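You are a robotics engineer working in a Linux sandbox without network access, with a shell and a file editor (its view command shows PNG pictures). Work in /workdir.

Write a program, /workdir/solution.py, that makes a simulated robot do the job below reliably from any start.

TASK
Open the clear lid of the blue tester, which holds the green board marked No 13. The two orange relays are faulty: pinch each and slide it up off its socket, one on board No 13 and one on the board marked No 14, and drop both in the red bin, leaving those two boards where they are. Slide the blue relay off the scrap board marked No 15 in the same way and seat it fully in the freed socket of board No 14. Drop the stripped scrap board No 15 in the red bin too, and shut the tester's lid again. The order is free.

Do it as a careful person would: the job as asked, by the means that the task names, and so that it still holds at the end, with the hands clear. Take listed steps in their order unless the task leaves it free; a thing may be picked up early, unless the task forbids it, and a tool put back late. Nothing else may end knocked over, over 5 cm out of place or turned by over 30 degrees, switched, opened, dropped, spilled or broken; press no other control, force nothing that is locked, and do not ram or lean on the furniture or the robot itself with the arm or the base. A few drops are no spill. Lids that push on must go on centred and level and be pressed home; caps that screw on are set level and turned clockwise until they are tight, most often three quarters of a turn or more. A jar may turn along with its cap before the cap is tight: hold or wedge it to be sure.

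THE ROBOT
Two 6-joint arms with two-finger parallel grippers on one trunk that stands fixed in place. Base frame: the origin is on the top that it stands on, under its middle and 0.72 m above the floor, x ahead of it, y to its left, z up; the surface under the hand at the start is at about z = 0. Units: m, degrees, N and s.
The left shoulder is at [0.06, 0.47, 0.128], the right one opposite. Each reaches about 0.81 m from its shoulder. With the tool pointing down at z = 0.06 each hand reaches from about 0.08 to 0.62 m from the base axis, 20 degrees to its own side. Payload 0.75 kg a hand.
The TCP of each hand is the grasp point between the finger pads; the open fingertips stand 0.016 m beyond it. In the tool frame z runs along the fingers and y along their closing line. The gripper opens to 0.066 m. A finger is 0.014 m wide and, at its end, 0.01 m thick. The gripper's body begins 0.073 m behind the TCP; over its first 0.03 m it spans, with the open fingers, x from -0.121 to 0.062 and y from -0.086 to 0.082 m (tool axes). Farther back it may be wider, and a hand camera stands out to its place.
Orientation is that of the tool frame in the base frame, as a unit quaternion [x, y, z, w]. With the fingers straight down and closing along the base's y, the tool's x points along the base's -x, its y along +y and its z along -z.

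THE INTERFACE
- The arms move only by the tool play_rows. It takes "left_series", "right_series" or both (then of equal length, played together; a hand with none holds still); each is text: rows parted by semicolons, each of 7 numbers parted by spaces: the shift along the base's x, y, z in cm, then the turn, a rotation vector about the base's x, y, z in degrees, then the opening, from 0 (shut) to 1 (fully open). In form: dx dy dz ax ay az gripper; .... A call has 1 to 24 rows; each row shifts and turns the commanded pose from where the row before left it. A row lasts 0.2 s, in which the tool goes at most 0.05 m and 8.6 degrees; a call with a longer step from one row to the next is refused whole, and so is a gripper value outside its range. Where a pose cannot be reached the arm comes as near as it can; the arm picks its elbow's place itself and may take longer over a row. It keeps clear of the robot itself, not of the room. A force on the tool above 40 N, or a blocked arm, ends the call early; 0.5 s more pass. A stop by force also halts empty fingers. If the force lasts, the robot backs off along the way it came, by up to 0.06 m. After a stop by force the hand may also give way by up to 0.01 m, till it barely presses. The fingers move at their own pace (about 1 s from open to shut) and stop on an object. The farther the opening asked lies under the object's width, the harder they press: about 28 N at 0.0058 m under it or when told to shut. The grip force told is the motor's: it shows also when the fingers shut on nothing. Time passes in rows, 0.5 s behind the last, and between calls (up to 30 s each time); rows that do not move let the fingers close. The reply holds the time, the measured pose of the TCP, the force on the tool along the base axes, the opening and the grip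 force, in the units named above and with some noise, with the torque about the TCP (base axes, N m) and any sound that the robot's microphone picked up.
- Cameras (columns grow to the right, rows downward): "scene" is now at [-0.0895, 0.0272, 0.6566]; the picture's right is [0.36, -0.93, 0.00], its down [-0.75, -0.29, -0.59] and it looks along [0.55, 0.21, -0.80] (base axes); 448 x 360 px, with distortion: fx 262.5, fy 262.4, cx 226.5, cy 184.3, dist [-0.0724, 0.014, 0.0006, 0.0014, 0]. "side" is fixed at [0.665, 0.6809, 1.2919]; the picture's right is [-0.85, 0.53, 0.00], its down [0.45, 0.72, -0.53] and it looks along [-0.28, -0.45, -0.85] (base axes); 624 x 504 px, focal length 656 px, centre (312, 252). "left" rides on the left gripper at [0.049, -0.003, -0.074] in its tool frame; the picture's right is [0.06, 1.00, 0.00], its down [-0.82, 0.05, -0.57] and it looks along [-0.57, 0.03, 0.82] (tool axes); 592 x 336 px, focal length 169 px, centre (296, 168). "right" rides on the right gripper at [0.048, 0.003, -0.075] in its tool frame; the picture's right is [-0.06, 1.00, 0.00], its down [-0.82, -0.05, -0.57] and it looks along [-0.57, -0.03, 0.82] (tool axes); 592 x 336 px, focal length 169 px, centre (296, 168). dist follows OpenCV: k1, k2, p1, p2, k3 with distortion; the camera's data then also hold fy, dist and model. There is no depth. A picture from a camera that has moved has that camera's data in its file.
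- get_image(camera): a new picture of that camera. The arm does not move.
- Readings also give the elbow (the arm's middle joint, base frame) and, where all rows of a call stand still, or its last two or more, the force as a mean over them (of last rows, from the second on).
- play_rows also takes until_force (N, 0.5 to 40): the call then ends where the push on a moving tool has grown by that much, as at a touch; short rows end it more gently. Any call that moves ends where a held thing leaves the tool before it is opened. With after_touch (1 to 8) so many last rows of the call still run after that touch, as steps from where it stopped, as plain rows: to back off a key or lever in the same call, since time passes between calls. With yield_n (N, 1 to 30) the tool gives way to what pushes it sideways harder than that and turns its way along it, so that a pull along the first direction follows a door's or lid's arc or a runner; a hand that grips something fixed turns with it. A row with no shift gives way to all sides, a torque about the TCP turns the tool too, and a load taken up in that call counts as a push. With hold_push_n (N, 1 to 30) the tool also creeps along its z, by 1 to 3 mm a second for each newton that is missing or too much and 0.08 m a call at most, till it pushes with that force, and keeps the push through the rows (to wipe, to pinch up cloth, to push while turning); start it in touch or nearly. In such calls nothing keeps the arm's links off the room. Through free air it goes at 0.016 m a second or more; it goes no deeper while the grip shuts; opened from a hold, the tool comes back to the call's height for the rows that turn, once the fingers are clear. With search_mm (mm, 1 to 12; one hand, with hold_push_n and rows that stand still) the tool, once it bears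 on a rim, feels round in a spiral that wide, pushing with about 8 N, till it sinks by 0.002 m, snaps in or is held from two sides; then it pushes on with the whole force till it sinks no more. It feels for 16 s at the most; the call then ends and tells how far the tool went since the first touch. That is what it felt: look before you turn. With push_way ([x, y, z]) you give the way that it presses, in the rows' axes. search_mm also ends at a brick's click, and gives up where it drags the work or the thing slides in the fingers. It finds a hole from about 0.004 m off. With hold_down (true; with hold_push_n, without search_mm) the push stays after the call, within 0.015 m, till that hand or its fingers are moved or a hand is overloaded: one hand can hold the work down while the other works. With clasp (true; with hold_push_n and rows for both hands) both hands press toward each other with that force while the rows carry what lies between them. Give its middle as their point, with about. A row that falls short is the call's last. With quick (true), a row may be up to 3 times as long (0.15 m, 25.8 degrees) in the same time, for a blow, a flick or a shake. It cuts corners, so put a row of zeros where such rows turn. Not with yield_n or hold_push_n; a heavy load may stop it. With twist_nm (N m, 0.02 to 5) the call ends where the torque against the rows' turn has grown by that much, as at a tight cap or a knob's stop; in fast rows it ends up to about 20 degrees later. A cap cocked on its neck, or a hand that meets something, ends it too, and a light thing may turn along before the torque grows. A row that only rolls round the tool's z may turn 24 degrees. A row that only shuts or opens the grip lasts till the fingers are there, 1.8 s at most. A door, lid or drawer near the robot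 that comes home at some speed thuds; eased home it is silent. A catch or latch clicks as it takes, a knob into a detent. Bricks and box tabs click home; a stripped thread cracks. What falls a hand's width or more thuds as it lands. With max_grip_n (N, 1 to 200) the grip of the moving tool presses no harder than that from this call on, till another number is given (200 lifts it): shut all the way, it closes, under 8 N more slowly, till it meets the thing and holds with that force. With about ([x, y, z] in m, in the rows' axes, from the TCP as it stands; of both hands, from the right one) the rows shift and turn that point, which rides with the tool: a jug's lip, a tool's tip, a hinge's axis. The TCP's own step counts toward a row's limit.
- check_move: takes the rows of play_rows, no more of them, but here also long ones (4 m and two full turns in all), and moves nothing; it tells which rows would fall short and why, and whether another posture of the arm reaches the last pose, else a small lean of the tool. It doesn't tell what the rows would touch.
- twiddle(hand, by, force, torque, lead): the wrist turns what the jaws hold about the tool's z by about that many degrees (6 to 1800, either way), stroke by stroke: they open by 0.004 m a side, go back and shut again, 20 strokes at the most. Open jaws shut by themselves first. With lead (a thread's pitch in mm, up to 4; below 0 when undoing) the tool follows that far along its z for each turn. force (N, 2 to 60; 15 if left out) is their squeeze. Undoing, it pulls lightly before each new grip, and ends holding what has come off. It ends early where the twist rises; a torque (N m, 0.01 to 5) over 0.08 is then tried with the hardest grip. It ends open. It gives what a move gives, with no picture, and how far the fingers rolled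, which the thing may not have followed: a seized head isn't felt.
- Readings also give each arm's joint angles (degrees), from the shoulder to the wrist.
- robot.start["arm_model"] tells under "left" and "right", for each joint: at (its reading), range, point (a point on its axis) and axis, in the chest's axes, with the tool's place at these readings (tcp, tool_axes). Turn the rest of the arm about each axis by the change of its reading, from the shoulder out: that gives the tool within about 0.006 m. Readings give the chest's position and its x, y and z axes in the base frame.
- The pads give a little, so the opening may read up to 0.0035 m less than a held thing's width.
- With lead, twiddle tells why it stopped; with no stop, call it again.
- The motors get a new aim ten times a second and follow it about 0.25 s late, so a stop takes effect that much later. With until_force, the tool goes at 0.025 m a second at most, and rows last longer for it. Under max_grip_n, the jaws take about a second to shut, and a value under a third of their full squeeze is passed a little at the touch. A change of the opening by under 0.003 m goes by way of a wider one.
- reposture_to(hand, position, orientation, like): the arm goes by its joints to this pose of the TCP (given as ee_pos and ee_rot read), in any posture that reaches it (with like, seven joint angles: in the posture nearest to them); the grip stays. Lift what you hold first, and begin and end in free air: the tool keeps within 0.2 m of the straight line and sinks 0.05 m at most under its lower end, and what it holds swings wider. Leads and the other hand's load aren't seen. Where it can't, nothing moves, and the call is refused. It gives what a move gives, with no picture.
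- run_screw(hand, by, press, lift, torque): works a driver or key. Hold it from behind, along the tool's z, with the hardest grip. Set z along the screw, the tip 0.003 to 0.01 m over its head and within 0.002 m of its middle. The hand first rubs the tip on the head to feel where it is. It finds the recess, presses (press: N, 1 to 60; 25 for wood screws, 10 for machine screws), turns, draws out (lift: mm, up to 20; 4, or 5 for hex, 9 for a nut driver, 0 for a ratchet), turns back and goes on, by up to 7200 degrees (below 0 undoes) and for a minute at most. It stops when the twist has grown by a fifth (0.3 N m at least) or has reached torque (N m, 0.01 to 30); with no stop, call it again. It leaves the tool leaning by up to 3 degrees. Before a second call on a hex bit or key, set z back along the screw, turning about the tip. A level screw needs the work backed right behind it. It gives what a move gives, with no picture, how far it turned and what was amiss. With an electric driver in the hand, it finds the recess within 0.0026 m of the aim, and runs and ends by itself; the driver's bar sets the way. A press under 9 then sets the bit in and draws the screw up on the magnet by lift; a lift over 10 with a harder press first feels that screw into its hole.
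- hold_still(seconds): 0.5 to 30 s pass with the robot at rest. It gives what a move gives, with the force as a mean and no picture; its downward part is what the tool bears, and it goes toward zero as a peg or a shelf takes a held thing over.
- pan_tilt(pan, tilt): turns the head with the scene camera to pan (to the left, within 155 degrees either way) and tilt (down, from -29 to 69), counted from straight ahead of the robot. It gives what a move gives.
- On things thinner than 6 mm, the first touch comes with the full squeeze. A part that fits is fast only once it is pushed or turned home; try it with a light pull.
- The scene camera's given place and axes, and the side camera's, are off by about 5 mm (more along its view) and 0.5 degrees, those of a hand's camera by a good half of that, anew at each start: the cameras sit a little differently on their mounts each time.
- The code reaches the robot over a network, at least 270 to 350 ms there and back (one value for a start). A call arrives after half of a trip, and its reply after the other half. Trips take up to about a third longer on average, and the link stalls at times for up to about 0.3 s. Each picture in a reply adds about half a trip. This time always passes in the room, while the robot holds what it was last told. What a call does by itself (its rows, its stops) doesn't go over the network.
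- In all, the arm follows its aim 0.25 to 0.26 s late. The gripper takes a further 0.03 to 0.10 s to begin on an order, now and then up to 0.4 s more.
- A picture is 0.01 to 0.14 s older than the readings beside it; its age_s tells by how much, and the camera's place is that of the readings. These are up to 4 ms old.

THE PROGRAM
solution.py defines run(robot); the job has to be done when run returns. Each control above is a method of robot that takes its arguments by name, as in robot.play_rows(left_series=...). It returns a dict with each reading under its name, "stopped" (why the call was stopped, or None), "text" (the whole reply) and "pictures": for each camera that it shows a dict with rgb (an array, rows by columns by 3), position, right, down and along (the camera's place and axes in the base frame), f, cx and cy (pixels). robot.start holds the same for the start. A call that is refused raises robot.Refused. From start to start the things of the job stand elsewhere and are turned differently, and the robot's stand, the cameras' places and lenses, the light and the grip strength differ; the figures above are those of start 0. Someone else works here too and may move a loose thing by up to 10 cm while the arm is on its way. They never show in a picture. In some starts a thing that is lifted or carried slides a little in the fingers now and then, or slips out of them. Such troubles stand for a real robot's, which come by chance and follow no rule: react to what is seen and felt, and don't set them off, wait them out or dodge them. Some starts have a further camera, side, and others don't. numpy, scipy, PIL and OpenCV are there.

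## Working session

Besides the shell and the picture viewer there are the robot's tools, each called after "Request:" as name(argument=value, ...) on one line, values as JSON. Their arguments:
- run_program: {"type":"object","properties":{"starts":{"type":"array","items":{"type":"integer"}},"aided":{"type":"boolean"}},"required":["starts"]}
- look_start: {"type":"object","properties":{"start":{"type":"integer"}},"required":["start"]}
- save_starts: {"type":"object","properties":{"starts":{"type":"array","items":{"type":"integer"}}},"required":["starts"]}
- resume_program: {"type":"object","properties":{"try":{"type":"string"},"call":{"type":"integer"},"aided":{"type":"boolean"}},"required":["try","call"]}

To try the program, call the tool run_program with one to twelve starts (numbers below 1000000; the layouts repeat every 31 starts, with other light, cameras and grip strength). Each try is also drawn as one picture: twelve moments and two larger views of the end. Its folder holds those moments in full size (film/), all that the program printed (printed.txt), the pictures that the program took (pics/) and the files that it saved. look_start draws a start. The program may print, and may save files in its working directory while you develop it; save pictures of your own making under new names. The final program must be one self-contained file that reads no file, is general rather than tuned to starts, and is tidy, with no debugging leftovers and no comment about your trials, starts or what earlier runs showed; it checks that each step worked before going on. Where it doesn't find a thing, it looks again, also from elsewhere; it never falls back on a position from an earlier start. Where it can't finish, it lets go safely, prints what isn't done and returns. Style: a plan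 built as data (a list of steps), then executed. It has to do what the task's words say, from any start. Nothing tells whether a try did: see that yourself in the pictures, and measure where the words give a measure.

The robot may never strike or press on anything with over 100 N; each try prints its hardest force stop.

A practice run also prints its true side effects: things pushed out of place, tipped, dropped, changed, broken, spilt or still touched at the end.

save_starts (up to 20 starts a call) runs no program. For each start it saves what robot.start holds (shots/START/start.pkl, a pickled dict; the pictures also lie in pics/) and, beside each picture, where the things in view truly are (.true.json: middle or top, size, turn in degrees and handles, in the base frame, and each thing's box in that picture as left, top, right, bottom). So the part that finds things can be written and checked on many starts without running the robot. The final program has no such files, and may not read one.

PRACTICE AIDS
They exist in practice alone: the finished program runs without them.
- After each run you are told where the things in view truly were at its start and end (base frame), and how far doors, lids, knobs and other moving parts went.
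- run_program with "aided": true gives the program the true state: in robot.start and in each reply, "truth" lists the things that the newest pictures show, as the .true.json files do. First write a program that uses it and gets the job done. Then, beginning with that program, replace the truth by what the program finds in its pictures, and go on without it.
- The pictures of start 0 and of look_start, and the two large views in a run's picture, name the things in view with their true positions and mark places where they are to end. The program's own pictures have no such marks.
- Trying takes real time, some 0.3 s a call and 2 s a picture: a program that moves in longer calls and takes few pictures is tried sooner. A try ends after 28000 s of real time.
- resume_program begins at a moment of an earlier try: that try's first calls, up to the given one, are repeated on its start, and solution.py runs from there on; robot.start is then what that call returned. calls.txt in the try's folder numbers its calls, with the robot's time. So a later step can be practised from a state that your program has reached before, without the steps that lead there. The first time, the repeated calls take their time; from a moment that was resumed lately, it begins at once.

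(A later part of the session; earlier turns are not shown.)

View /workdir/runs/038_start103/film.png

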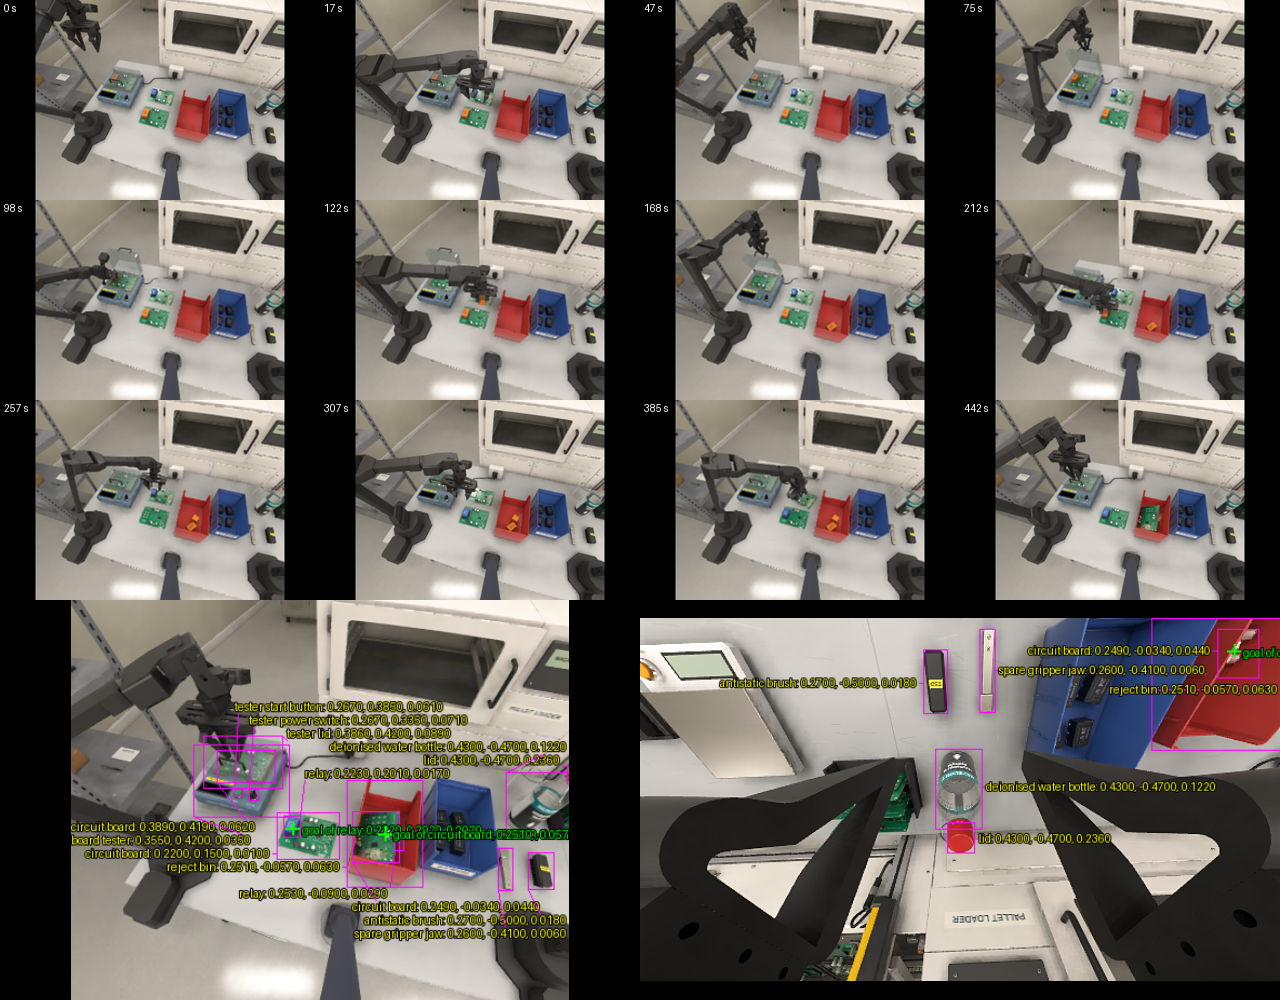

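Request:
run_program(starts=[105,106,107,108,109,110])

```text
start 105: the program ran to its end; ended at 407 s after 174 calls; force stops 0; side effects: none; picture: runs/039_start105/film.png
truly, at the start (base frame, m): tester lid middle [0.386, 0.47, 0.089], turned to -0.0 degrees (shut 0.0, open 85.0); relay middle [0.392, 0.522, 0.069], turned -90.0 degrees; reject bin middle [0.441, -0.016, 0.063], turned 84.0 degrees; relay middle [0.222, 0.252, 0.017], turned -90.0 degrees; relay middle [0.382, 0.252, 0.017], turned -90.0 degrees; relay socket of board No 14 top [0.222, 0.252, 0.002], turned -90.0 degrees; circuit board middle [0.38, 0.2, 0.01], turned -90.0 degrees; lid middle [0.43, -0.42, 0.236], turned -90.0 degrees; deionised water bottle middle [0.43, -0.42, 0.122], turned -90.0 degrees; tester power switch middle [0.267, 0.385, 0.071], turned to 0.0 degrees (shut 0.0, open 90.0); tester start button middle [0.267, 0.435, 0.061], slid to -0.0 (shut 0.0, open 0.004); antistatic brush middle [0.27, -0.45, 0.018], turned -90.0 degrees; circuit board middle [0.435, -0.61, 0.064], turned -90.0 degrees; circuit board middle [0.39, 0.47, 0.062], turned -90.0 degrees; spare gripper jaw middle [0.26, -0.36, 0.006], turned -90.0 degrees; circuit board middle [0.475, -0.61, 0.064], turned -90.0 degrees
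truly, at the end (base frame, m): tester lid middle [0.386, 0.47, 0.089], turned to -0.0 degrees (shut 0.0, open 85.0); relay middle [0.376, -0.025, 0.019], turned 46.0 degrees; reject bin middle [0.441, -0.013, 0.063], turned 84.0 degrees; relay middle [0.516, -0.016, 0.019], turned -60.0 degrees; relay middle [0.222, 0.252, 0.017], turned -90.0 degrees; relay socket of board No 14 top [0.222, 0.253, 0.002], turned -90.0 degrees; circuit board middle [0.442, -0.018, 0.044], turned 177.0 degrees; lid middle [0.43, -0.42, 0.236], turned -90.0 degrees; tester power switch middle [0.267, 0.385, 0.071], turned to 0.0 degrees (shut 0.0, open 90.0); deionised water bottle middle [0.43, -0.42, 0.122], turned -90.0 degrees; tester start button middle [0.267, 0.435, 0.061], slid to -0.0 (shut 0.0, open 0.004); antistatic brush middle [0.27, -0.45, 0.018], turned -90.0 degrees; circuit board middle [0.22, 0.201, 0.01], turned -90.0 degrees; circuit board middle [0.435, -0.61, 0.064], turned -90.0 degrees; spare gripper jaw middle [0.26, -0.36, 0.006], turned -90.0 degrees; circuit board middle [0.475, -0.61, 0.064], turned -90.0 degrees
truly, parts that move: tester lid turns from 0 (shut) to 85 (open) degrees: -0 at the start, -0 to 83.2 on the way, -0 at the end; tester power switch turns from 0 (shut) to 90 (open) degrees: 0 at the start, 0 to 0 on the way, 0 at the end; tester start button slides from 0 (shut) to 4 (open) mm: -0 at the start, -0 to -0 on the way, -0 at the end; loader magazine door turns from 0 (shut) to 90 (open) degrees: 0 at the start, 0 to 0 on the way, 0 at the end
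find the boards and the bin
open the tester's lid
drop the relay of board No 13 in the bin
shut the tester's lid
drop the relay of board No 14 in the bin
seat the blue relay on board No 14
drop board No 15 in the bin
see that the blue relay is still seated
take the hand clear
All done.

start 106: the program ran to its end; ended at 482 s after 207 calls; force stops 0; side effects: none; picture: runs/039_start106/film.png
truly, at the start (base frame, m): tester lid middle [0.386, 0.42, 0.089], turned to -0.0 degrees (shut 0.0, open 85.0); relay middle [0.392, 0.472, 0.069], turned -90.0 degrees; reject bin middle [0.235, -0.061, 0.063], turned 91.0 degrees; relay middle [0.222, 0.202, 0.017], turned -90.0 degrees; relay middle [0.382, 0.202, 0.017], turned -90.0 degrees; relay socket of board No 14 top [0.222, 0.202, 0.002], turned -90.0 degrees; circuit board middle [0.38, 0.15, 0.01], turned -90.0 degrees; lid middle [0.43, -0.47, 0.236], turned -90.0 degrees; deionised water bottle middle [0.43, -0.47, 0.122], turned -90.0 degrees; tester power switch middle [0.267, 0.335, 0.071], turned to 0.0 degrees (shut 0.0, open 90.0); tester start button middle [0.267, 0.385, 0.061], slid to -0.0 (shut 0.0, open 0.004); antistatic brush middle [0.27, -0.5, 0.018], turned -90.0 degrees; spare gripper jaw middle [0.26, -0.41, 0.006], turned -90.0 degrees; circuit board middle [0.39, 0.42, 0.062], turned -90.0 degrees; board tester middle [0.355, 0.42, 0.035], turned -90.0 degrees; circuit board middle [0.435, -0.66, 0.064], turned -90.0 degrees
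truly, at the end (base frame, m): tester lid middle [0.386, 0.42, 0.089], turned to -0.0 degrees (shut 0.0, open 85.0); relay middle [0.157, -0.085, 0.02], turned -88.0 degrees; reject bin middle [0.235, -0.061, 0.063], turned 91.0 degrees; relay middle [0.242, -0.072, 0.019], turned -93.0 degrees; relay middle [0.222, 0.202, 0.017], turned -90.0 degrees; relay socket of board No 14 top [0.222, 0.203, 0.002], turned -90.0 degrees; circuit board middle [0.225, -0.042, 0.04], turned -179.0 degrees; lid middle [0.43, -0.47, 0.236], turned -90.0 degrees; tester power switch middle [0.267, 0.335, 0.071], turned to 0.0 degrees (shut 0.0, open 90.0); tester start button middle [0.267, 0.385, 0.061], slid to -0.0 (shut 0.0, open 0.004); deionised water bottle middle [0.43, -0.47, 0.122], turned -90.0 degrees; antistatic brush middle [0.27, -0.5, 0.018], turned -90.0 degrees; circuit board middle [0.391, 0.42, 0.062], turned -90.0 degrees; board tester middle [0.355, 0.42, 0.035], turned -90.0 degrees; spare gripper jaw middle [0.26, -0.41, 0.006], turned -90.0 degrees; circuit board middle [0.22, 0.151, 0.01], turned -90.0 degrees
truly, parts that move: tester lid turns from 0 (shut) to 85 (open) degrees: -0 at the start, -0 to 82.7 on the way, -0 at the end; tester power switch turns from 0 (shut) to 90 (open) degrees: 0 at the start, 0 to 0 on the way, 0 at the end; tester start button slides from 0 (shut) to 4 (open) mm: -0 at the start, -0 to -0 on the way, -0 at the end
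find the boards and the bin
open the tester's lid
drop the relay of board No 13 in the bin
shut the tester's lid
drop the relay of board No 14 in the bin
seat the blue relay on board No 14
drop board No 15 in the bin
  setback: stopped in row 10 (left hand): the held thing left the tool; the commanded pose is now the measured one
see that the blue relay is still seated
take the hand clear
All done.

start 107: the program ran to its end; ended at 402 s after 181 calls; force stops 0; side effects: none; picture: runs/039_start107/film.png
truly, at the start (base frame, m): tester lid middle [0.386, 0.37, 0.089], turned to -0.0 degrees (shut 0.0, open 85.0); relay middle [0.392, 0.422, 0.069], turned -90.0 degrees; reject bin middle [0.416, -0.1, 0.063], turned -107.0 degrees; relay middle [0.222, 0.152, 0.017], turned -90.0 degrees; relay middle [0.382, 0.152, 0.017], turned -90.0 degrees; relay socket of board No 14 top [0.222, 0.152, 0.002], turned -90.0 degrees; circuit board middle [0.38, 0.1, 0.01], turned -90.0 degrees; lid middle [0.43, -0.52, 0.236], turned -90.0 degrees; deionised water bottle middle [0.43, -0.52, 0.122], turned -90.0 degrees; tester power switch middle [0.267, 0.285, 0.071], turned to 0.0 degrees (shut 0.0, open 90.0); tester start button middle [0.267, 0.335, 0.061], slid to -0.0 (shut 0.0, open 0.004); antistatic brush middle [0.27, -0.55, 0.018], turned -90.0 degrees; spare gripper jaw middle [0.26, -0.46, 0.006], turned -90.0 degrees; circuit board middle [0.39, 0.37, 0.062], turned -90.0 degrees; stock bin middle [0.315, -0.295, 0.063], turned -90.0 degrees; board tester middle [0.355, 0.37, 0.035], turned -90.0 degrees
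truly, at the end (base frame, m): tester lid middle [0.386, 0.37, 0.089], turned to -0.0 degrees (shut 0.0, open 85.0); relay middle [0.337, -0.11, 0.019], turned -170.0 degrees; reject bin middle [0.418, -0.098, 0.063], turned -107.0 degrees; relay middle [0.494, -0.15, 0.029], turned -144.0 degrees; relay middle [0.22, 0.151, 0.017], turned -90.0 degrees; relay socket of board No 14 top [0.221, 0.151, 0.002], turned -89.0 degrees; circuit board middle [0.411, -0.089, 0.032], turned 161.0 degrees; lid middle [0.43, -0.52, 0.236], turned -90.0 degrees; tester power switch middle [0.267, 0.285, 0.071], turned to 0.0 degrees (shut 0.0, open 90.0); tester start button middle [0.267, 0.335, 0.061], slid to -0.0 (shut 0.0, open 0.004); deionised water bottle middle [0.43, -0.52, 0.122], turned -90.0 degrees; circuit board middle [0.39, 0.37, 0.062], turned -90.0 degrees; board tester middle [0.355, 0.37, 0.035], turned -90.0 degrees; antistatic brush middle [0.27, -0.55, 0.018], turned -90.0 degrees; spare gripper jaw middle [0.26, -0.46, 0.006], turned -90.0 degrees; stock bin middle [0.315, -0.295, 0.063], turned -90.0 degrees
truly, parts that move: tester lid turns from 0 (shut) to 85 (open) degrees: -0 at the start, -0 to 84.6 on the way, -0 at the end; tester power switch turns from 0 (shut) to 90 (open) degrees: 0 at the start, 0 to 0 on the way, 0 at the end; tester start button slides from 0 (shut) to 4 (open) mm: -0 at the start, -0 to -0 on the way, -0 at the end; loader magazine door turns from 0 (shut) to 90 (open) degrees: 0 at the start, 0 to 0 on the way, 0 at the end
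find the boards and the bin
open the tester's lid
drop the relay of board No 13 in the bin
shut the tester's lid
drop the relay of board No 14 in the bin
seat the blue relay on board No 14
drop board No 15 in the bin
see that the blue relay is still seated
take the hand clear
All done.

start 108: the program ran to its end; ended at 409 s after 179 calls; force stops 0; side effects: none; picture: runs/039_start108/film.png
truly, at the start (base frame, m): tester lid middle [0.386, 0.42, 0.089], turned to -0.0 degrees (shut 0.0, open 85.0); relay middle [0.392, 0.472, 0.069], turned -90.0 degrees; reject bin middle [0.309, -0.065, 0.063], turned -96.0 degrees; relay middle [0.222, 0.202, 0.017], turned -90.0 degrees; relay middle [0.382, 0.202, 0.017], turned -90.0 degrees; relay socket of board No 14 top [0.222, 0.202, 0.002], turned -90.0 degrees; circuit board middle [0.38, 0.15, 0.01], turned -90.0 degrees; lid middle [0.43, -0.47, 0.236], turned -90.0 degrees; tester power switch middle [0.267, 0.335, 0.071], turned to 0.0 degrees (shut 0.0, open 90.0); deionised water bottle middle [0.43, -0.47, 0.122], turned -90.0 degrees; tester start button middle [0.267, 0.385, 0.061], slid to -0.0 (shut 0.0, open 0.004); circuit board middle [0.39, 0.42, 0.062], turned -90.0 degrees; antistatic brush middle [0.27, -0.5, 0.018], turned -90.0 degrees; board tester middle [0.355, 0.42, 0.035], turned -90.0 degrees; spare gripper jaw middle [0.26, -0.41, 0.006], turned -90.0 degrees; circuit board middle [0.435, -0.66, 0.064], turned -90.0 degrees
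truly, at the end (base frame, m): tester lid middle [0.386, 0.42, 0.089], turned to -0.0 degrees (shut 0.0, open 85.0); relay middle [0.225, -0.055, 0.029], turned -87.0 degrees; reject bin middle [0.309, -0.065, 0.063], turned -96.0 degrees; relay middle [0.33, -0.064, 0.019], turned -111.0 degrees; relay middle [0.223, 0.201, 0.017], turned -90.0 degrees; relay socket of board No 14 top [0.223, 0.201, 0.002], turned -90.0 degrees; circuit board middle [0.31, -0.054, 0.052], turned 174.0 degrees; lid middle [0.43, -0.47, 0.236], turned -90.0 degrees; tester power switch middle [0.267, 0.335, 0.071], turned to 0.0 degrees (shut 0.0, open 90.0); tester start button middle [0.267, 0.385, 0.061], slid to -0.0 (shut 0.0, open 0.004); deionised water bottle middle [0.43, -0.47, 0.122], turned -90.0 degrees; antistatic brush middle [0.27, -0.5, 0.018], turned -90.0 degrees; circuit board middle [0.39, 0.418, 0.062], turned -90.0 degrees; board tester middle [0.355, 0.42, 0.035], turned -90.0 degrees; spare gripper jaw middle [0.26, -0.41, 0.006], turned -90.0 degrees; circuit board middle [0.221, 0.149, 0.01], turned -90.0 degrees
truly, parts that move: tester lid turns from 0 (shut) to 85 (open) degrees: -0 at the start, -0 to 82.7 on the way, -0 at the end; tester power switch turns from 0 (shut) to 90 (open) degrees: 0 at the start, 0 to 0 on the way, 0 at the end; tester start button slides from 0 (shut) to 4 (open) mm: -0 at the start, -0 to -0 on the way, -0 at the end
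find the boards and the bin
open the tester's lid
drop the relay of board No 13 in the bin
shut the tester's lid
drop the relay of board No 14 in the bin
seat the blue relay on board No 14
drop board No 15 in the bin
see that the blue relay is still seated
take the hand clear
All done.

start 109: the program ran to its end; ended at 401 s after 177 calls; force stops 0; side effects: none; picture: runs/039_start109/film.png
truly, at the start (base frame, m): tester lid middle [0.386, 0.42, 0.089], turned to -0.0 degrees (shut 0.0, open 85.0); relay middle [0.392, 0.472, 0.069], turned -90.0 degrees; reject bin middle [0.355, -0.058, 0.063], turned 84.0 degrees; relay middle [0.222, 0.202, 0.017], turned -90.0 degrees; relay middle [0.382, 0.202, 0.017], turned -90.0 degrees; relay socket of board No 14 top [0.222, 0.202, 0.002], turned -90.0 degrees; circuit board middle [0.38, 0.15, 0.01], turned -90.0 degrees; lid middle [0.43, -0.47, 0.236], turned -90.0 degrees; deionised water bottle middle [0.43, -0.47, 0.122], turned -90.0 degrees; tester start button middle [0.267, 0.385, 0.061], slid to -0.0 (shut 0.0, open 0.004); circuit board middle [0.39, 0.42, 0.062], turned -90.0 degrees; tester power switch middle [0.267, 0.335, 0.071], turned to 0.0 degrees (shut 0.0, open 90.0); board tester middle [0.355, 0.42, 0.035], turned -90.0 degrees; antistatic brush middle [0.27, -0.5, 0.018], turned -90.0 degrees; spare gripper jaw middle [0.26, -0.41, 0.006], turned -90.0 degrees; circuit board middle [0.435, -0.66, 0.064], turned -90.0 degrees
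truly, at the end (base frame, m): tester lid middle [0.386, 0.42, 0.089], turned to -0.0 degrees (shut 0.0, open 85.0); relay middle [0.29, -0.081, 0.029], turned 121.0 degrees; reject bin middle [0.355, -0.058, 0.063], turned 84.0 degrees; relay middle [0.443, -0.05, 0.02], turned 134.0 degrees; relay middle [0.223, 0.203, 0.017], turned -90.0 degrees; relay socket of board No 14 top [0.222, 0.203, 0.002], turned -90.0 degrees; circuit board middle [0.34, -0.035, 0.045], turned 172.0 degrees; lid middle [0.43, -0.47, 0.236], turned -90.0 degrees; tester power switch middle [0.267, 0.335, 0.071], turned to 0.0 degrees (shut 0.0, open 90.0); tester start button middle [0.267, 0.385, 0.061], slid to -0.0 (shut 0.0, open 0.004); deionised water bottle middle [0.43, -0.47, 0.122], turned -90.0 degrees; antistatic brush middle [0.27, -0.5, 0.018], turned -90.0 degrees; circuit board middle [0.39, 0.42, 0.062], turned -90.0 degrees; board tester middle [0.355, 0.42, 0.035], turned -90.0 degrees; spare gripper jaw middle [0.26, -0.41, 0.006], turned -90.0 degrees; circuit board middle [0.22, 0.151, 0.01], turned -90.0 degrees
truly, parts that move: tester lid turns from 0 (shut) to 85 (open) degrees: -0 at the start, -0 to 83.8 on the way, -0 at the end; tester start button slides from 0 (shut) to 4 (open) mm: -0 at the start, -0 to -0 on the way, -0 at the end; tester power switch turns from 0 (shut) to 90 (open) degrees: 0 at the start, 0 to 0 on the way, 0 at the end; loader magazine door turns from 0 (shut) to 90 (open) degrees: 0 at the start, 0 to 0 on the way, 0 at the end
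find the boards and the bin
open the tester's lid
drop the relay of board No 13 in the bin
shut the tester's lid
drop the relay of board No 14 in the bin
seat the blue relay on board No 14
drop board No 15 in the bin
see that the blue relay is still seated
take the hand clear
All done.

start 110: the program ran to its end; ended at 381 s after 168 calls; force stops 0; side effects: none; picture: runs/039_start110/film.png
truly, at the start (base frame, m): tester lid middle [0.386, 0.42, 0.089], turned to -0.0 degrees (shut 0.0, open 85.0); relay middle [0.392, 0.472, 0.069], turned -90.0 degrees; reject bin middle [0.293, -0.058, 0.063], turned 81.0 degrees; relay middle [0.222, 0.202, 0.017], turned -90.0 degrees; relay middle [0.382, 0.202, 0.017], turned -90.0 degrees; relay socket of board No 14 top [0.222, 0.202, 0.002], turned -90.0 degrees; circuit board middle [0.38, 0.15, 0.01], turned -90.0 degrees; lid middle [0.43, -0.47, 0.236], turned -90.0 degrees; deionised water bottle middle [0.43, -0.47, 0.122], turned -90.0 degrees; tester power switch middle [0.267, 0.335, 0.071], turned to 0.0 degrees (shut 0.0, open 90.0); tester start button middle [0.267, 0.385, 0.061], slid to -0.0 (shut 0.0, open 0.004); circuit board middle [0.39, 0.42, 0.062], turned -90.0 degrees; antistatic brush middle [0.27, -0.5, 0.018], turned -90.0 degrees; board tester middle [0.355, 0.42, 0.035], turned -90.0 degrees; spare gripper jaw middle [0.26, -0.41, 0.006], turned -90.0 degrees; circuit board middle [0.435, -0.66, 0.064], turned -90.0 degrees
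truly, at the end (base frame, m): tester lid middle [0.386, 0.42, 0.089], turned to -0.0 degrees (shut 0.0, open 85.0); relay middle [0.194, -0.085, 0.02], turned 15.0 degrees; reject bin middle [0.293, -0.058, 0.063], turned 81.0 degrees; relay middle [0.303, -0.067, 0.019], turned -91.0 degrees; relay middle [0.224, 0.2, 0.017], turned -90.0 degrees; relay socket of board No 14 top [0.223, 0.201, 0.002], turned -90.0 degrees; circuit board middle [0.283, -0.038, 0.04], turned 171.0 degrees; lid middle [0.43, -0.47, 0.236], turned -90.0 degrees; tester power switch middle [0.267, 0.335, 0.071], turned to 0.0 degrees (shut 0.0, open 90.0); tester start button middle [0.267, 0.385, 0.061], slid to -0.0 (shut 0.0, open 0.004); deionised water bottle middle [0.43, -0.47, 0.122], turned -90.0 degrees; antistatic brush middle [0.27, -0.5, 0.018], turned -90.0 degrees; circuit board middle [0.39, 0.42, 0.062], turned -90.0 degrees; board tester middle [0.355, 0.42, 0.035], turned -90.0 degrees; spare gripper jaw middle [0.26, -0.41, 0.006], turned -90.0 degrees; circuit board middle [0.221, 0.149, 0.01], turned -90.0 degrees
truly, parts that move: tester lid turns from 0 (shut) to 85 (open) degrees: -0 at the start, -0 to 82.9 on the way, -0 at the end; tester power switch turns from 0 (shut) to 90 (open) degrees: 0 at the start, 0 to 0 on the way, 0 at the end; tester start button slides from 0 (shut) to 4 (open) mm: -0 at the start, -0 to -0 on the way, -0 at the end
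find the boards and the bin
open the tester's lid
drop the relay of board No 13 in the bin
shut the tester's lid
drop the relay of board No 14 in the bin
seat the blue relay on board No 14
drop board No 15 in the bin
see that the blue relay is still seated
take the hand clear
All done.
```

Request:
run_program(starts=[111,112,113,114,115,116,117])

```text
start 111: the program ran to its end; ended at 417 s after 184 calls; force stops 0; side effects: none; picture: runs/040_start111/film.png
truly, at the start (base frame, m): tester lid middle [0.386, 0.42, 0.089], turned to -0.0 degrees (shut 0.0, open 85.0); relay middle [0.392, 0.472, 0.069], turned -90.0 degrees; reject bin middle [0.269, -0.024, 0.063], turned 91.0 degrees; relay middle [0.222, 0.202, 0.017], turned -90.0 degrees; relay middle [0.382, 0.202, 0.017], turned -90.0 degrees; relay socket of board No 14 top [0.222, 0.202, 0.002], turned -90.0 degrees; circuit board middle [0.38, 0.15, 0.01], turned -90.0 degrees; lid middle [0.43, -0.47, 0.236], turned -90.0 degrees; tester power switch middle [0.267, 0.335, 0.071], turned to 0.0 degrees (shut 0.0, open 90.0); deionised water bottle middle [0.43, -0.47, 0.122], turned -90.0 degrees; tester start button middle [0.267, 0.385, 0.061], slid to -0.0 (shut 0.0, open 0.004); antistatic brush middle [0.27, -0.5, 0.018], turned -90.0 degrees; circuit board middle [0.39, 0.42, 0.062], turned -90.0 degrees; board tester middle [0.355, 0.42, 0.035], turned -90.0 degrees; spare gripper jaw middle [0.26, -0.41, 0.006], turned -90.0 degrees; circuit board middle [0.435, -0.66, 0.064], turned -90.0 degrees
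truly, at the end (base frame, m): tester lid middle [0.386, 0.42, 0.089], turned to -0.0 degrees (shut 0.0, open 85.0); relay middle [0.192, -0.041, 0.019], turned 81.0 degrees; reject bin middle [0.269, -0.025, 0.063], turned 91.0 degrees; relay middle [0.307, -0.02, 0.019], turned -90.0 degrees; relay middle [0.223, 0.201, 0.017], turned -90.0 degrees; relay socket of board No 14 top [0.222, 0.201, 0.002], turned -90.0 degrees; circuit board middle [0.257, -0.021, 0.044], turned -178.0 degrees; lid middle [0.43, -0.47, 0.236], turned -90.0 degrees; tester power switch middle [0.267, 0.335, 0.071], turned to 0.0 degrees (shut 0.0, open 90.0); tester start button middle [0.267, 0.385, 0.061], slid to -0.0 (shut 0.0, open 0.004); deionised water bottle middle [0.43, -0.47, 0.122], turned -90.0 degrees; antistatic brush middle [0.27, -0.5, 0.018], turned -90.0 degrees; circuit board middle [0.39, 0.421, 0.062], turned -90.0 degrees; spare gripper jaw middle [0.26, -0.41, 0.006], turned -90.0 degrees; board tester middle [0.355, 0.42, 0.035], turned -90.0 degrees; circuit board middle [0.22, 0.149, 0.01], turned -90.0 degrees
truly, parts that move: tester lid turns from 0 (shut) to 85 (open) degrees: -0 at the start, -0 to 81.9 on the way, -0 at the end; tester power switch turns from 0 (shut) to 90 (open) degrees: 0 at the start, 0 to 0 on the way, 0 at the end; tester start button slides from 0 (shut) to 4 (open) mm: -0 at the start, -0 to -0 on the way, -0 at the end
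find the boards and the bin
open the tester's lid
drop the relay of board No 13 in the bin
shut the tester's lid
drop the relay of board No 14 in the bin
seat the blue relay on board No 14
drop board No 15 in the bin
see that the blue relay is still seated
take the hand clear
All done.

start 112: the program ran to its end; ended at 385 s after 167 calls; force stops 0; side effects: none; picture: runs/040_start112/film.png
truly, at the start (base frame, m): tester lid middle [0.386, 0.42, 0.089], turned to -0.0 degrees (shut 0.0, open 85.0); relay middle [0.392, 0.472, 0.069], turned -90.0 degrees; reject bin middle [0.293, -0.057, 0.063], turned -91.0 degrees; relay middle [0.222, 0.202, 0.017], turned -90.0 degrees; relay middle [0.382, 0.202, 0.017], turned -90.0 degrees; relay socket of board No 14 top [0.222, 0.202, 0.002], turned -90.0 degrees; circuit board middle [0.38, 0.15, 0.01], turned -90.0 degrees; lid middle [0.43, -0.47, 0.236], turned -90.0 degrees; deionised water bottle middle [0.43, -0.47, 0.122], turned -90.0 degrees; circuit board middle [0.39, 0.42, 0.062], turned -90.0 degrees; tester start button middle [0.267, 0.385, 0.061], slid to -0.0 (shut 0.0, open 0.004); board tester middle [0.355, 0.42, 0.035], turned -90.0 degrees; tester power switch middle [0.267, 0.335, 0.071], turned to 0.0 degrees (shut 0.0, open 90.0); antistatic brush middle [0.27, -0.5, 0.018], turned -90.0 degrees; spare gripper jaw middle [0.26, -0.41, 0.006], turned -90.0 degrees; circuit board middle [0.435, -0.66, 0.064], turned -90.0 degrees
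truly, at the end (base frame, m): tester lid middle [0.386, 0.42, 0.089], turned to -0.0 degrees (shut 0.0, open 85.0); relay middle [0.218, -0.102, 0.019], turned 86.0 degrees; reject bin middle [0.293, -0.057, 0.063], turned -91.0 degrees; relay middle [0.321, -0.087, 0.02], turned -91.0 degrees; relay middle [0.221, 0.203, 0.017], turned -90.0 degrees; relay socket of board No 14 top [0.222, 0.203, 0.002], turned -90.0 degrees; circuit board middle [0.284, -0.039, 0.037], turned 179.0 degrees; lid middle [0.43, -0.47, 0.236], turned -90.0 degrees; tester power switch middle [0.267, 0.335, 0.071], turned to 0.0 degrees (shut 0.0, open 90.0); tester start button middle [0.267, 0.385, 0.061], slid to -0.0 (shut 0.0, open 0.004); deionised water bottle middle [0.43, -0.47, 0.122], turned -90.0 degrees; antistatic brush middle [0.27, -0.5, 0.018], turned -90.0 degrees; circuit board middle [0.39, 0.42, 0.062], turned -90.0 degrees; spare gripper jaw middle [0.26, -0.41, 0.006], turned -90.0 degrees; board tester middle [0.355, 0.42, 0.035], turned -90.0 degrees; circuit board middle [0.22, 0.151, 0.01], turned -90.0 degrees
truly, parts that move: tester lid turns from 0 (shut) to 85 (open) degrees: -0 at the start, -0 to 83.6 on the way, -0 at the end; tester start button slides from 0 (shut) to 4 (open) mm: -0 at the start, -0 to -0 on the way, -0 at the end; tester power switch turns from 0 (shut) to 90 (open) degrees: 0 at the start, 0 to 0 on the way, 0 at the end
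find the boards and the bin
open the tester's lid
drop the relay of board No 13 in the bin
shut the tester's lid
drop the relay of board No 14 in the bin
seat the blue relay on board No 14
drop board No 15 in the bin
see that the blue relay is still seated
take the hand clear
All done.

start 113: the program ran to its end; ended at 413 s after 180 calls; force stops 0; side effects: none; picture: runs/040_start113/film.png
truly, at the start (base frame, m): tester lid middle [0.386, 0.47, 0.089], turned to -0.0 degrees (shut 0.0, open 85.0); relay middle [0.392, 0.522, 0.069], turned -90.0 degrees; reject bin middle [0.336, -0.002, 0.063], turned -90.0 degrees; relay middle [0.222, 0.252, 0.017], turned -90.0 degrees; relay middle [0.382, 0.252, 0.017], turned -90.0 degrees; relay socket of board No 14 top [0.222, 0.252, 0.002], turned -90.0 degrees; circuit board middle [0.38, 0.2, 0.01], turned -90.0 degrees; lid middle [0.43, -0.42, 0.236], turned -90.0 degrees; deionised water bottle middle [0.43, -0.42, 0.122], turned -90.0 degrees; tester power switch middle [0.267, 0.385, 0.071], turned to 0.0 degrees (shut 0.0, open 90.0); tester start button middle [0.267, 0.435, 0.061], slid to -0.0 (shut 0.0, open 0.004); circuit board middle [0.39, 0.47, 0.062], turned -90.0 degrees; antistatic brush middle [0.27, -0.45, 0.018], turned -90.0 degrees; board tester middle [0.355, 0.47, 0.035], turned -90.0 degrees; circuit board middle [0.435, -0.61, 0.064], turned -90.0 degrees; spare gripper jaw middle [0.26, -0.36, 0.006], turned -90.0 degrees
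truly, at the end (base frame, m): tester lid middle [0.386, 0.47, 0.089], turned to -0.0 degrees (shut 0.0, open 85.0); relay middle [0.261, 0.036, 0.02], turned -83.0 degrees; reject bin middle [0.335, -0.002, 0.063], turned -90.0 degrees; relay middle [0.369, 0.023, 0.02], turned -171.0 degrees; relay middle [0.22, 0.251, 0.017], turned -89.0 degrees; relay socket of board No 14 top [0.221, 0.252, 0.002], turned -89.0 degrees; circuit board middle [0.321, -0.02, 0.036], turned 180.0 degrees; lid middle [0.43, -0.42, 0.236], turned -90.0 degrees; tester power switch middle [0.267, 0.385, 0.071], turned to 0.0 degrees (shut 0.0, open 90.0); deionised water bottle middle [0.43, -0.42, 0.122], turned -90.0 degrees; tester start button middle [0.267, 0.435, 0.061], slid to -0.0 (shut 0.0, open 0.004); antistatic brush middle [0.27, -0.45, 0.018], turned -90.0 degrees; circuit board middle [0.219, 0.2, 0.01], turned -89.0 degrees; circuit board middle [0.435, -0.61, 0.064], turned -90.0 degrees; spare gripper jaw middle [0.26, -0.36, 0.006], turned -90.0 degrees; circuit board middle [0.475, -0.61, 0.064], turned -90.0 degrees
truly, parts that move: tester lid turns from 0 (shut) to 85 (open) degrees: -0 at the start, -0 to 83.6 on the way, -0 at the end; tester power switch turns from 0 (shut) to 90 (open) degrees: 0 at the start, 0 to 0 on the way, 0 at the end; tester start button slides from 0 (shut) to 4 (open) mm: -0 at the start, -0 to -0 on the way, -0 at the end
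find the boards and the bin
open the tester's lid
drop the relay of board No 13 in the bin
shut the tester's lid
drop the relay of board No 14 in the bin
seat the blue relay on board No 14
drop board No 15 in the bin
see that the blue relay is still seated
take the hand clear
All done.

start 114: the program ran to its end; ended at 394 s after 172 calls; force stops 0; side effects: none; picture: runs/040_start114/film.png
truly, at the start (base frame, m): tester lid middle [0.386, 0.42, 0.089], turned to -0.0 degrees (shut 0.0, open 85.0); relay middle [0.392, 0.472, 0.069], turned -90.0 degrees; reject bin middle [0.25, -0.056, 0.063], turned 88.0 degrees; relay middle [0.222, 0.202, 0.017], turned -90.0 degrees; relay middle [0.382, 0.202, 0.017], turned -90.0 degrees; relay socket of board No 14 top [0.222, 0.202, 0.002], turned -90.0 degrees; circuit board middle [0.38, 0.15, 0.01], turned -90.0 degrees; lid middle [0.43, -0.47, 0.236], turned -90.0 degrees; deionised water bottle middle [0.43, -0.47, 0.122], turned -90.0 degrees; tester start button middle [0.267, 0.385, 0.061], slid to -0.0 (shut 0.0, open 0.004); circuit board middle [0.39, 0.42, 0.062], turned -90.0 degrees; tester power switch middle [0.267, 0.335, 0.071], turned to 0.0 degrees (shut 0.0, open 90.0); board tester middle [0.355, 0.42, 0.035], turned -90.0 degrees; antistatic brush middle [0.27, -0.5, 0.018], turned -90.0 degrees; spare gripper jaw middle [0.26, -0.41, 0.006], turned -90.0 degrees; circuit board middle [0.435, -0.66, 0.064], turned -90.0 degrees
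truly, at the end (base frame, m): tester lid middle [0.386, 0.42, 0.089], turned to -0.0 degrees (shut 0.0, open 85.0); relay middle [0.195, -0.092, 0.019], turned -174.0 degrees; reject bin middle [0.251, -0.051, 0.063], turned 89.0 degrees; relay middle [0.253, -0.052, 0.019], turned -82.0 degrees; relay middle [0.225, 0.2, 0.017], turned -90.0 degrees; relay socket of board No 14 top [0.224, 0.201, 0.002], turned -90.0 degrees; circuit board middle [0.239, -0.047, 0.044], turned 177.0 degrees; lid middle [0.43, -0.47, 0.236], turned -90.0 degrees; tester power switch middle [0.267, 0.335, 0.071], turned to 0.0 degrees (shut 0.0, open 90.0); tester start button middle [0.267, 0.385, 0.061], slid to -0.0 (shut 0.0, open 0.004); deionised water bottle middle [0.43, -0.47, 0.122], turned -90.0 degrees; antistatic brush middle [0.27, -0.5, 0.018], turned -90.0 degrees; circuit board middle [0.39, 0.418, 0.062], turned -90.0 degrees; spare gripper jaw middle [0.26, -0.41, 0.006], turned -90.0 degrees; board tester middle [0.355, 0.42, 0.035], turned -90.0 degrees; circuit board middle [0.221, 0.149, 0.01], turned -90.0 degrees
truly, parts that move: tester lid turns from 0 (shut) to 85 (open) degrees: -0 at the start, -0 to 83.4 on the way, -0 at the end; tester start button slides from 0 (shut) to 4 (open) mm: -0 at the start, -0 to -0 on the way, -0 at the end; tester power switch turns from 0 (shut) to 90 (open) degrees: 0 at the start, 0 to 0 on the way, 0 at the end
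find the boards and the bin
open the tester's lid
drop the relay of board No 13 in the bin
shut the tester's lid
drop the relay of board No 14 in the bin
seat the blue relay on board No 14
drop board No 15 in the bin
see that the blue relay is still seated
take the hand clear
All done.

start 115: the program ran to its end; ended at 396 s after 171 calls; force stops 0; side effects: none; picture: runs/040_start115/film.png
truly, at the start (base frame, m): tester lid middle [0.386, 0.37, 0.089], turned to -0.0 degrees (shut 0.0, open 85.0); relay middle [0.392, 0.422, 0.069], turned -90.0 degrees; reject bin middle [0.402, -0.097, 0.063], turned -94.0 degrees; relay middle [0.222, 0.152, 0.017], turned -90.0 degrees; relay middle [0.382, 0.152, 0.017], turned -90.0 degrees; relay socket of board No 14 top [0.222, 0.152, 0.002], turned -90.0 degrees; circuit board middle [0.38, 0.1, 0.01], turned -90.0 degrees; lid middle [0.43, -0.52, 0.236], turned -90.0 degrees; tester power switch middle [0.267, 0.285, 0.071], turned to 0.0 degrees (shut 0.0, open 90.0); deionised water bottle middle [0.43, -0.52, 0.122], turned -90.0 degrees; tester start button middle [0.267, 0.335, 0.061], slid to -0.0 (shut 0.0, open 0.004); circuit board middle [0.39, 0.37, 0.062], turned -90.0 degrees; board tester middle [0.355, 0.37, 0.035], turned -90.0 degrees; antistatic brush middle [0.27, -0.55, 0.018], turned -90.0 degrees; spare gripper jaw middle [0.26, -0.46, 0.006], turned -90.0 degrees; stock bin middle [0.315, -0.295, 0.063], turned -90.0 degrees
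truly, at the end (base frame, m): tester lid middle [0.386, 0.37, 0.089], turned to -0.0 degrees (shut 0.0, open 85.0); relay middle [0.352, -0.078, 0.029], turned -46.0 degrees; reject bin middle [0.402, -0.093, 0.063], turned -94.0 degrees; relay middle [0.463, -0.125, 0.02], turned 110.0 degrees; relay middle [0.221, 0.152, 0.017], turned -90.0 degrees; relay socket of board No 14 top [0.221, 0.153, 0.002], turned -90.0 degrees; circuit board middle [0.404, -0.103, 0.058], turned 175.0 degrees; lid middle [0.43, -0.52, 0.236], turned -90.0 degrees; tester power switch middle [0.267, 0.285, 0.071], turned to -0.0 degrees (shut 0.0, open 90.0); tester start button middle [0.267, 0.335, 0.061], slid to -0.0 (shut 0.0, open 0.004); deionised water bottle middle [0.43, -0.52, 0.122], turned -90.0 degrees; circuit board middle [0.389, 0.369, 0.062], turned -90.0 degrees; board tester middle [0.355, 0.37, 0.035], turned -90.0 degrees; antistatic brush middle [0.27, -0.55, 0.018], turned -90.0 degrees; spare gripper jaw middle [0.26, -0.46, 0.006], turned -90.0 degrees; stock bin middle [0.315, -0.295, 0.063], turned -90.0 degrees
truly, parts that move: tester lid turns from 0 (shut) to 85 (open) degrees: -0 at the start, -0 to 82.6 on the way, -0 at the end; tester power switch turns from 0 (shut) to 90 (open) degrees: 0 at the start, 0 to 0 on the way, -0 at the end; tester start button slides from 0 (shut) to 4 (open) mm: -0 at the start, -0 to -0 on the way, -0 at the end; loader magazine door turns from 0 (shut) to 90 (open) degrees: 0 at the start, 0 to 0 on the way, 0 at the end
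find the boards and the bin
open the tester's lid
drop the relay of board No 13 in the bin
shut the tester's lid
drop the relay of board No 14 in the bin
seat the blue relay on board No 14
drop board No 15 in the bin
see that the blue relay is still seated
take the hand clear
All done.

start 116: the program ran to its end; ended at 407 s after 174 calls; force stops 0; side effects: none; picture: runs/040_start116/film.png
truly, at the start (base frame, m): tester lid middle [0.386, 0.37, 0.089], turned to -0.0 degrees (shut 0.0, open 85.0); relay middle [0.392, 0.422, 0.069], turned -90.0 degrees; reject bin middle [0.376, -0.069, 0.063], turned 90.0 degrees; relay middle [0.222, 0.152, 0.017], turned -90.0 degrees; relay middle [0.382, 0.152, 0.017], turned -90.0 degrees; relay socket of board No 14 top [0.222, 0.152, 0.002], turned -90.0 degrees; circuit board middle [0.38, 0.1, 0.01], turned -90.0 degrees; lid middle [0.43, -0.52, 0.236], turned -90.0 degrees; deionised water bottle middle [0.43, -0.52, 0.122], turned -90.0 degrees; tester power switch middle [0.267, 0.285, 0.071], turned to 0.0 degrees (shut 0.0, open 90.0); tester start button middle [0.267, 0.335, 0.061], slid to -0.0 (shut 0.0, open 0.004); circuit board middle [0.39, 0.37, 0.062], turned -90.0 degrees; board tester middle [0.355, 0.37, 0.035], turned -90.0 degrees; antistatic brush middle [0.27, -0.55, 0.018], turned -90.0 degrees; spare gripper jaw middle [0.26, -0.46, 0.006], turned -90.0 degrees; stock bin middle [0.315, -0.295, 0.063], turned -90.0 degrees
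truly, at the end (base frame, m): tester lid middle [0.386, 0.37, 0.089], turned to -0.0 degrees (shut 0.0, open 85.0); relay middle [0.296, -0.029, 0.019], turned -152.0 degrees; reject bin middle [0.376, -0.065, 0.063], turned 90.0 degrees; relay middle [0.465, -0.043, 0.02], turned 110.0 degrees; relay middle [0.223, 0.152, 0.017], turned -91.0 degrees; relay socket of board No 14 top [0.222, 0.153, 0.002], turned -90.0 degrees; circuit board middle [0.37, -0.073, 0.032], turned 180.0 degrees; lid middle [0.43, -0.52, 0.236], turned -90.0 degrees; tester power switch middle [0.267, 0.285, 0.071], turned to 0.0 degrees (shut 0.0, open 90.0); tester start button middle [0.267, 0.335, 0.061], slid to -0.0 (shut 0.0, open 0.004); deionised water bottle middle [0.43, -0.52, 0.122], turned -90.0 degrees; circuit board middle [0.39, 0.371, 0.062], turned -90.0 degrees; board tester middle [0.355, 0.37, 0.035], turned -90.0 degrees; antistatic brush middle [0.27, -0.55, 0.018], turned -90.0 degrees; spare gripper jaw middle [0.26, -0.46, 0.006], turned -90.0 degrees; stock bin middle [0.315, -0.295, 0.063], turned -90.0 degrees
truly, parts that move: tester lid turns from 0 (shut) to 85 (open) degrees: -0 at the start, -0 to 83 on the way, -0 at the end; tester power switch turns from 0 (shut) to 90 (open) degrees: 0 at the start, 0 to 0 on the way, 0 at the end; tester start button slides from 0 (shut) to 4 (open) mm: -0 at the start, -0 to -0 on the way, -0 at the end; loader magazine door turns from 0 (shut) to 90 (open) degrees: 0 at the start, 0 to 0 on the way, 0 at the end
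find the boards and the bin
open the tester's lid
drop the relay of board No 13 in the bin
shut the tester's lid
drop the relay of board No 14 in the bin
seat the blue relay on board No 14
drop board No 15 in the bin
see that the blue relay is still seated
take the hand clear
All done.

start 117: the program ran to its end; ended at 404 s after 170 calls; force stops 0; side effects: none; picture: runs/040_start117/film.png
truly, at the start (base frame, m): tester lid middle [0.386, 0.42, 0.089], turned to -0.0 degrees (shut 0.0, open 85.0); relay middle [0.392, 0.472, 0.069], turned -90.0 degrees; reject bin middle [0.371, -0.047, 0.063], turned 89.0 degrees; relay middle [0.222, 0.202, 0.017], turned -90.0 degrees; relay middle [0.382, 0.202, 0.017], turned -90.0 degrees; relay socket of board No 14 top [0.222, 0.202, 0.002], turned -90.0 degrees; circuit board middle [0.38, 0.15, 0.01], turned -90.0 degrees; lid middle [0.43, -0.47, 0.236], turned -90.0 degrees; deionised water bottle middle [0.43, -0.47, 0.122], turned -90.0 degrees; circuit board middle [0.39, 0.42, 0.062], turned -90.0 degrees; tester start button middle [0.267, 0.385, 0.061], slid to -0.0 (shut 0.0, open 0.004); tester power switch middle [0.267, 0.335, 0.071], turned to 0.0 degrees (shut 0.0, open 90.0); board tester middle [0.355, 0.42, 0.035], turned -90.0 degrees; antistatic brush middle [0.27, -0.5, 0.018], turned -90.0 degrees; spare gripper jaw middle [0.26, -0.41, 0.006], turned -90.0 degrees; circuit board middle [0.435, -0.66, 0.064], turned -90.0 degrees
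truly, at the end (base frame, m): tester lid middle [0.386, 0.42, 0.089], turned to 0.1 degrees (shut 0.0, open 85.0); relay middle [0.292, -0.076, 0.019], turned 102.0 degrees; reject bin middle [0.371, -0.047, 0.063], turned 89.0 degrees; relay middle [0.387, -0.061, 0.019], turned -71.0 degrees; relay middle [0.224, 0.198, 0.017], turned -90.0 degrees; relay socket of board No 14 top [0.223, 0.199, 0.002], turned -90.0 degrees; circuit board middle [0.361, -0.031, 0.039], turned 180.0 degrees; lid middle [0.43, -0.47, 0.236], turned -90.0 degrees; tester power switch middle [0.267, 0.335, 0.071], turned to 0.0 degrees (shut 0.0, open 90.0); tester start button middle [0.267, 0.385, 0.061], slid to -0.0 (shut 0.0, open 0.004); deionised water bottle middle [0.43, -0.47, 0.122], turned -90.0 degrees; antistatic brush middle [0.27, -0.5, 0.018], turned -90.0 degrees; circuit board middle [0.39, 0.42, 0.062], turned -90.0 degrees; board tester middle [0.355, 0.42, 0.035], turned -90.0 degrees; spare gripper jaw middle [0.26, -0.41, 0.006], turned -90.0 degrees; circuit board middle [0.221, 0.147, 0.01], turned -90.0 degrees
truly, parts that move: tester lid turns from 0 (shut) to 85 (open) degrees: -0 at the start, -0 to 82.3 on the way, 0.1 at the end; tester start button slides from 0 (shut) to 4 (open) mm: -0 at the start, -0 to -0 on the way, -0 at the end; tester power switch turns from 0 (shut) to 90 (open) degrees: 0 at the start, 0 to 0 on the way, 0 at the end; loader magazine door turns from 0 (shut) to 90 (open) degrees: 0 at the start, 0 to 0 on the way, 0 at the end
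find the boards and the bin
open the tester's lid
drop the relay of board No 13 in the bin
shut the tester's lid
drop the relay of board No 14 in the bin
seat the blue relay on board No 14
drop board No 15 in the bin
see that the blue relay is still seated
take the hand clear
All done.
```

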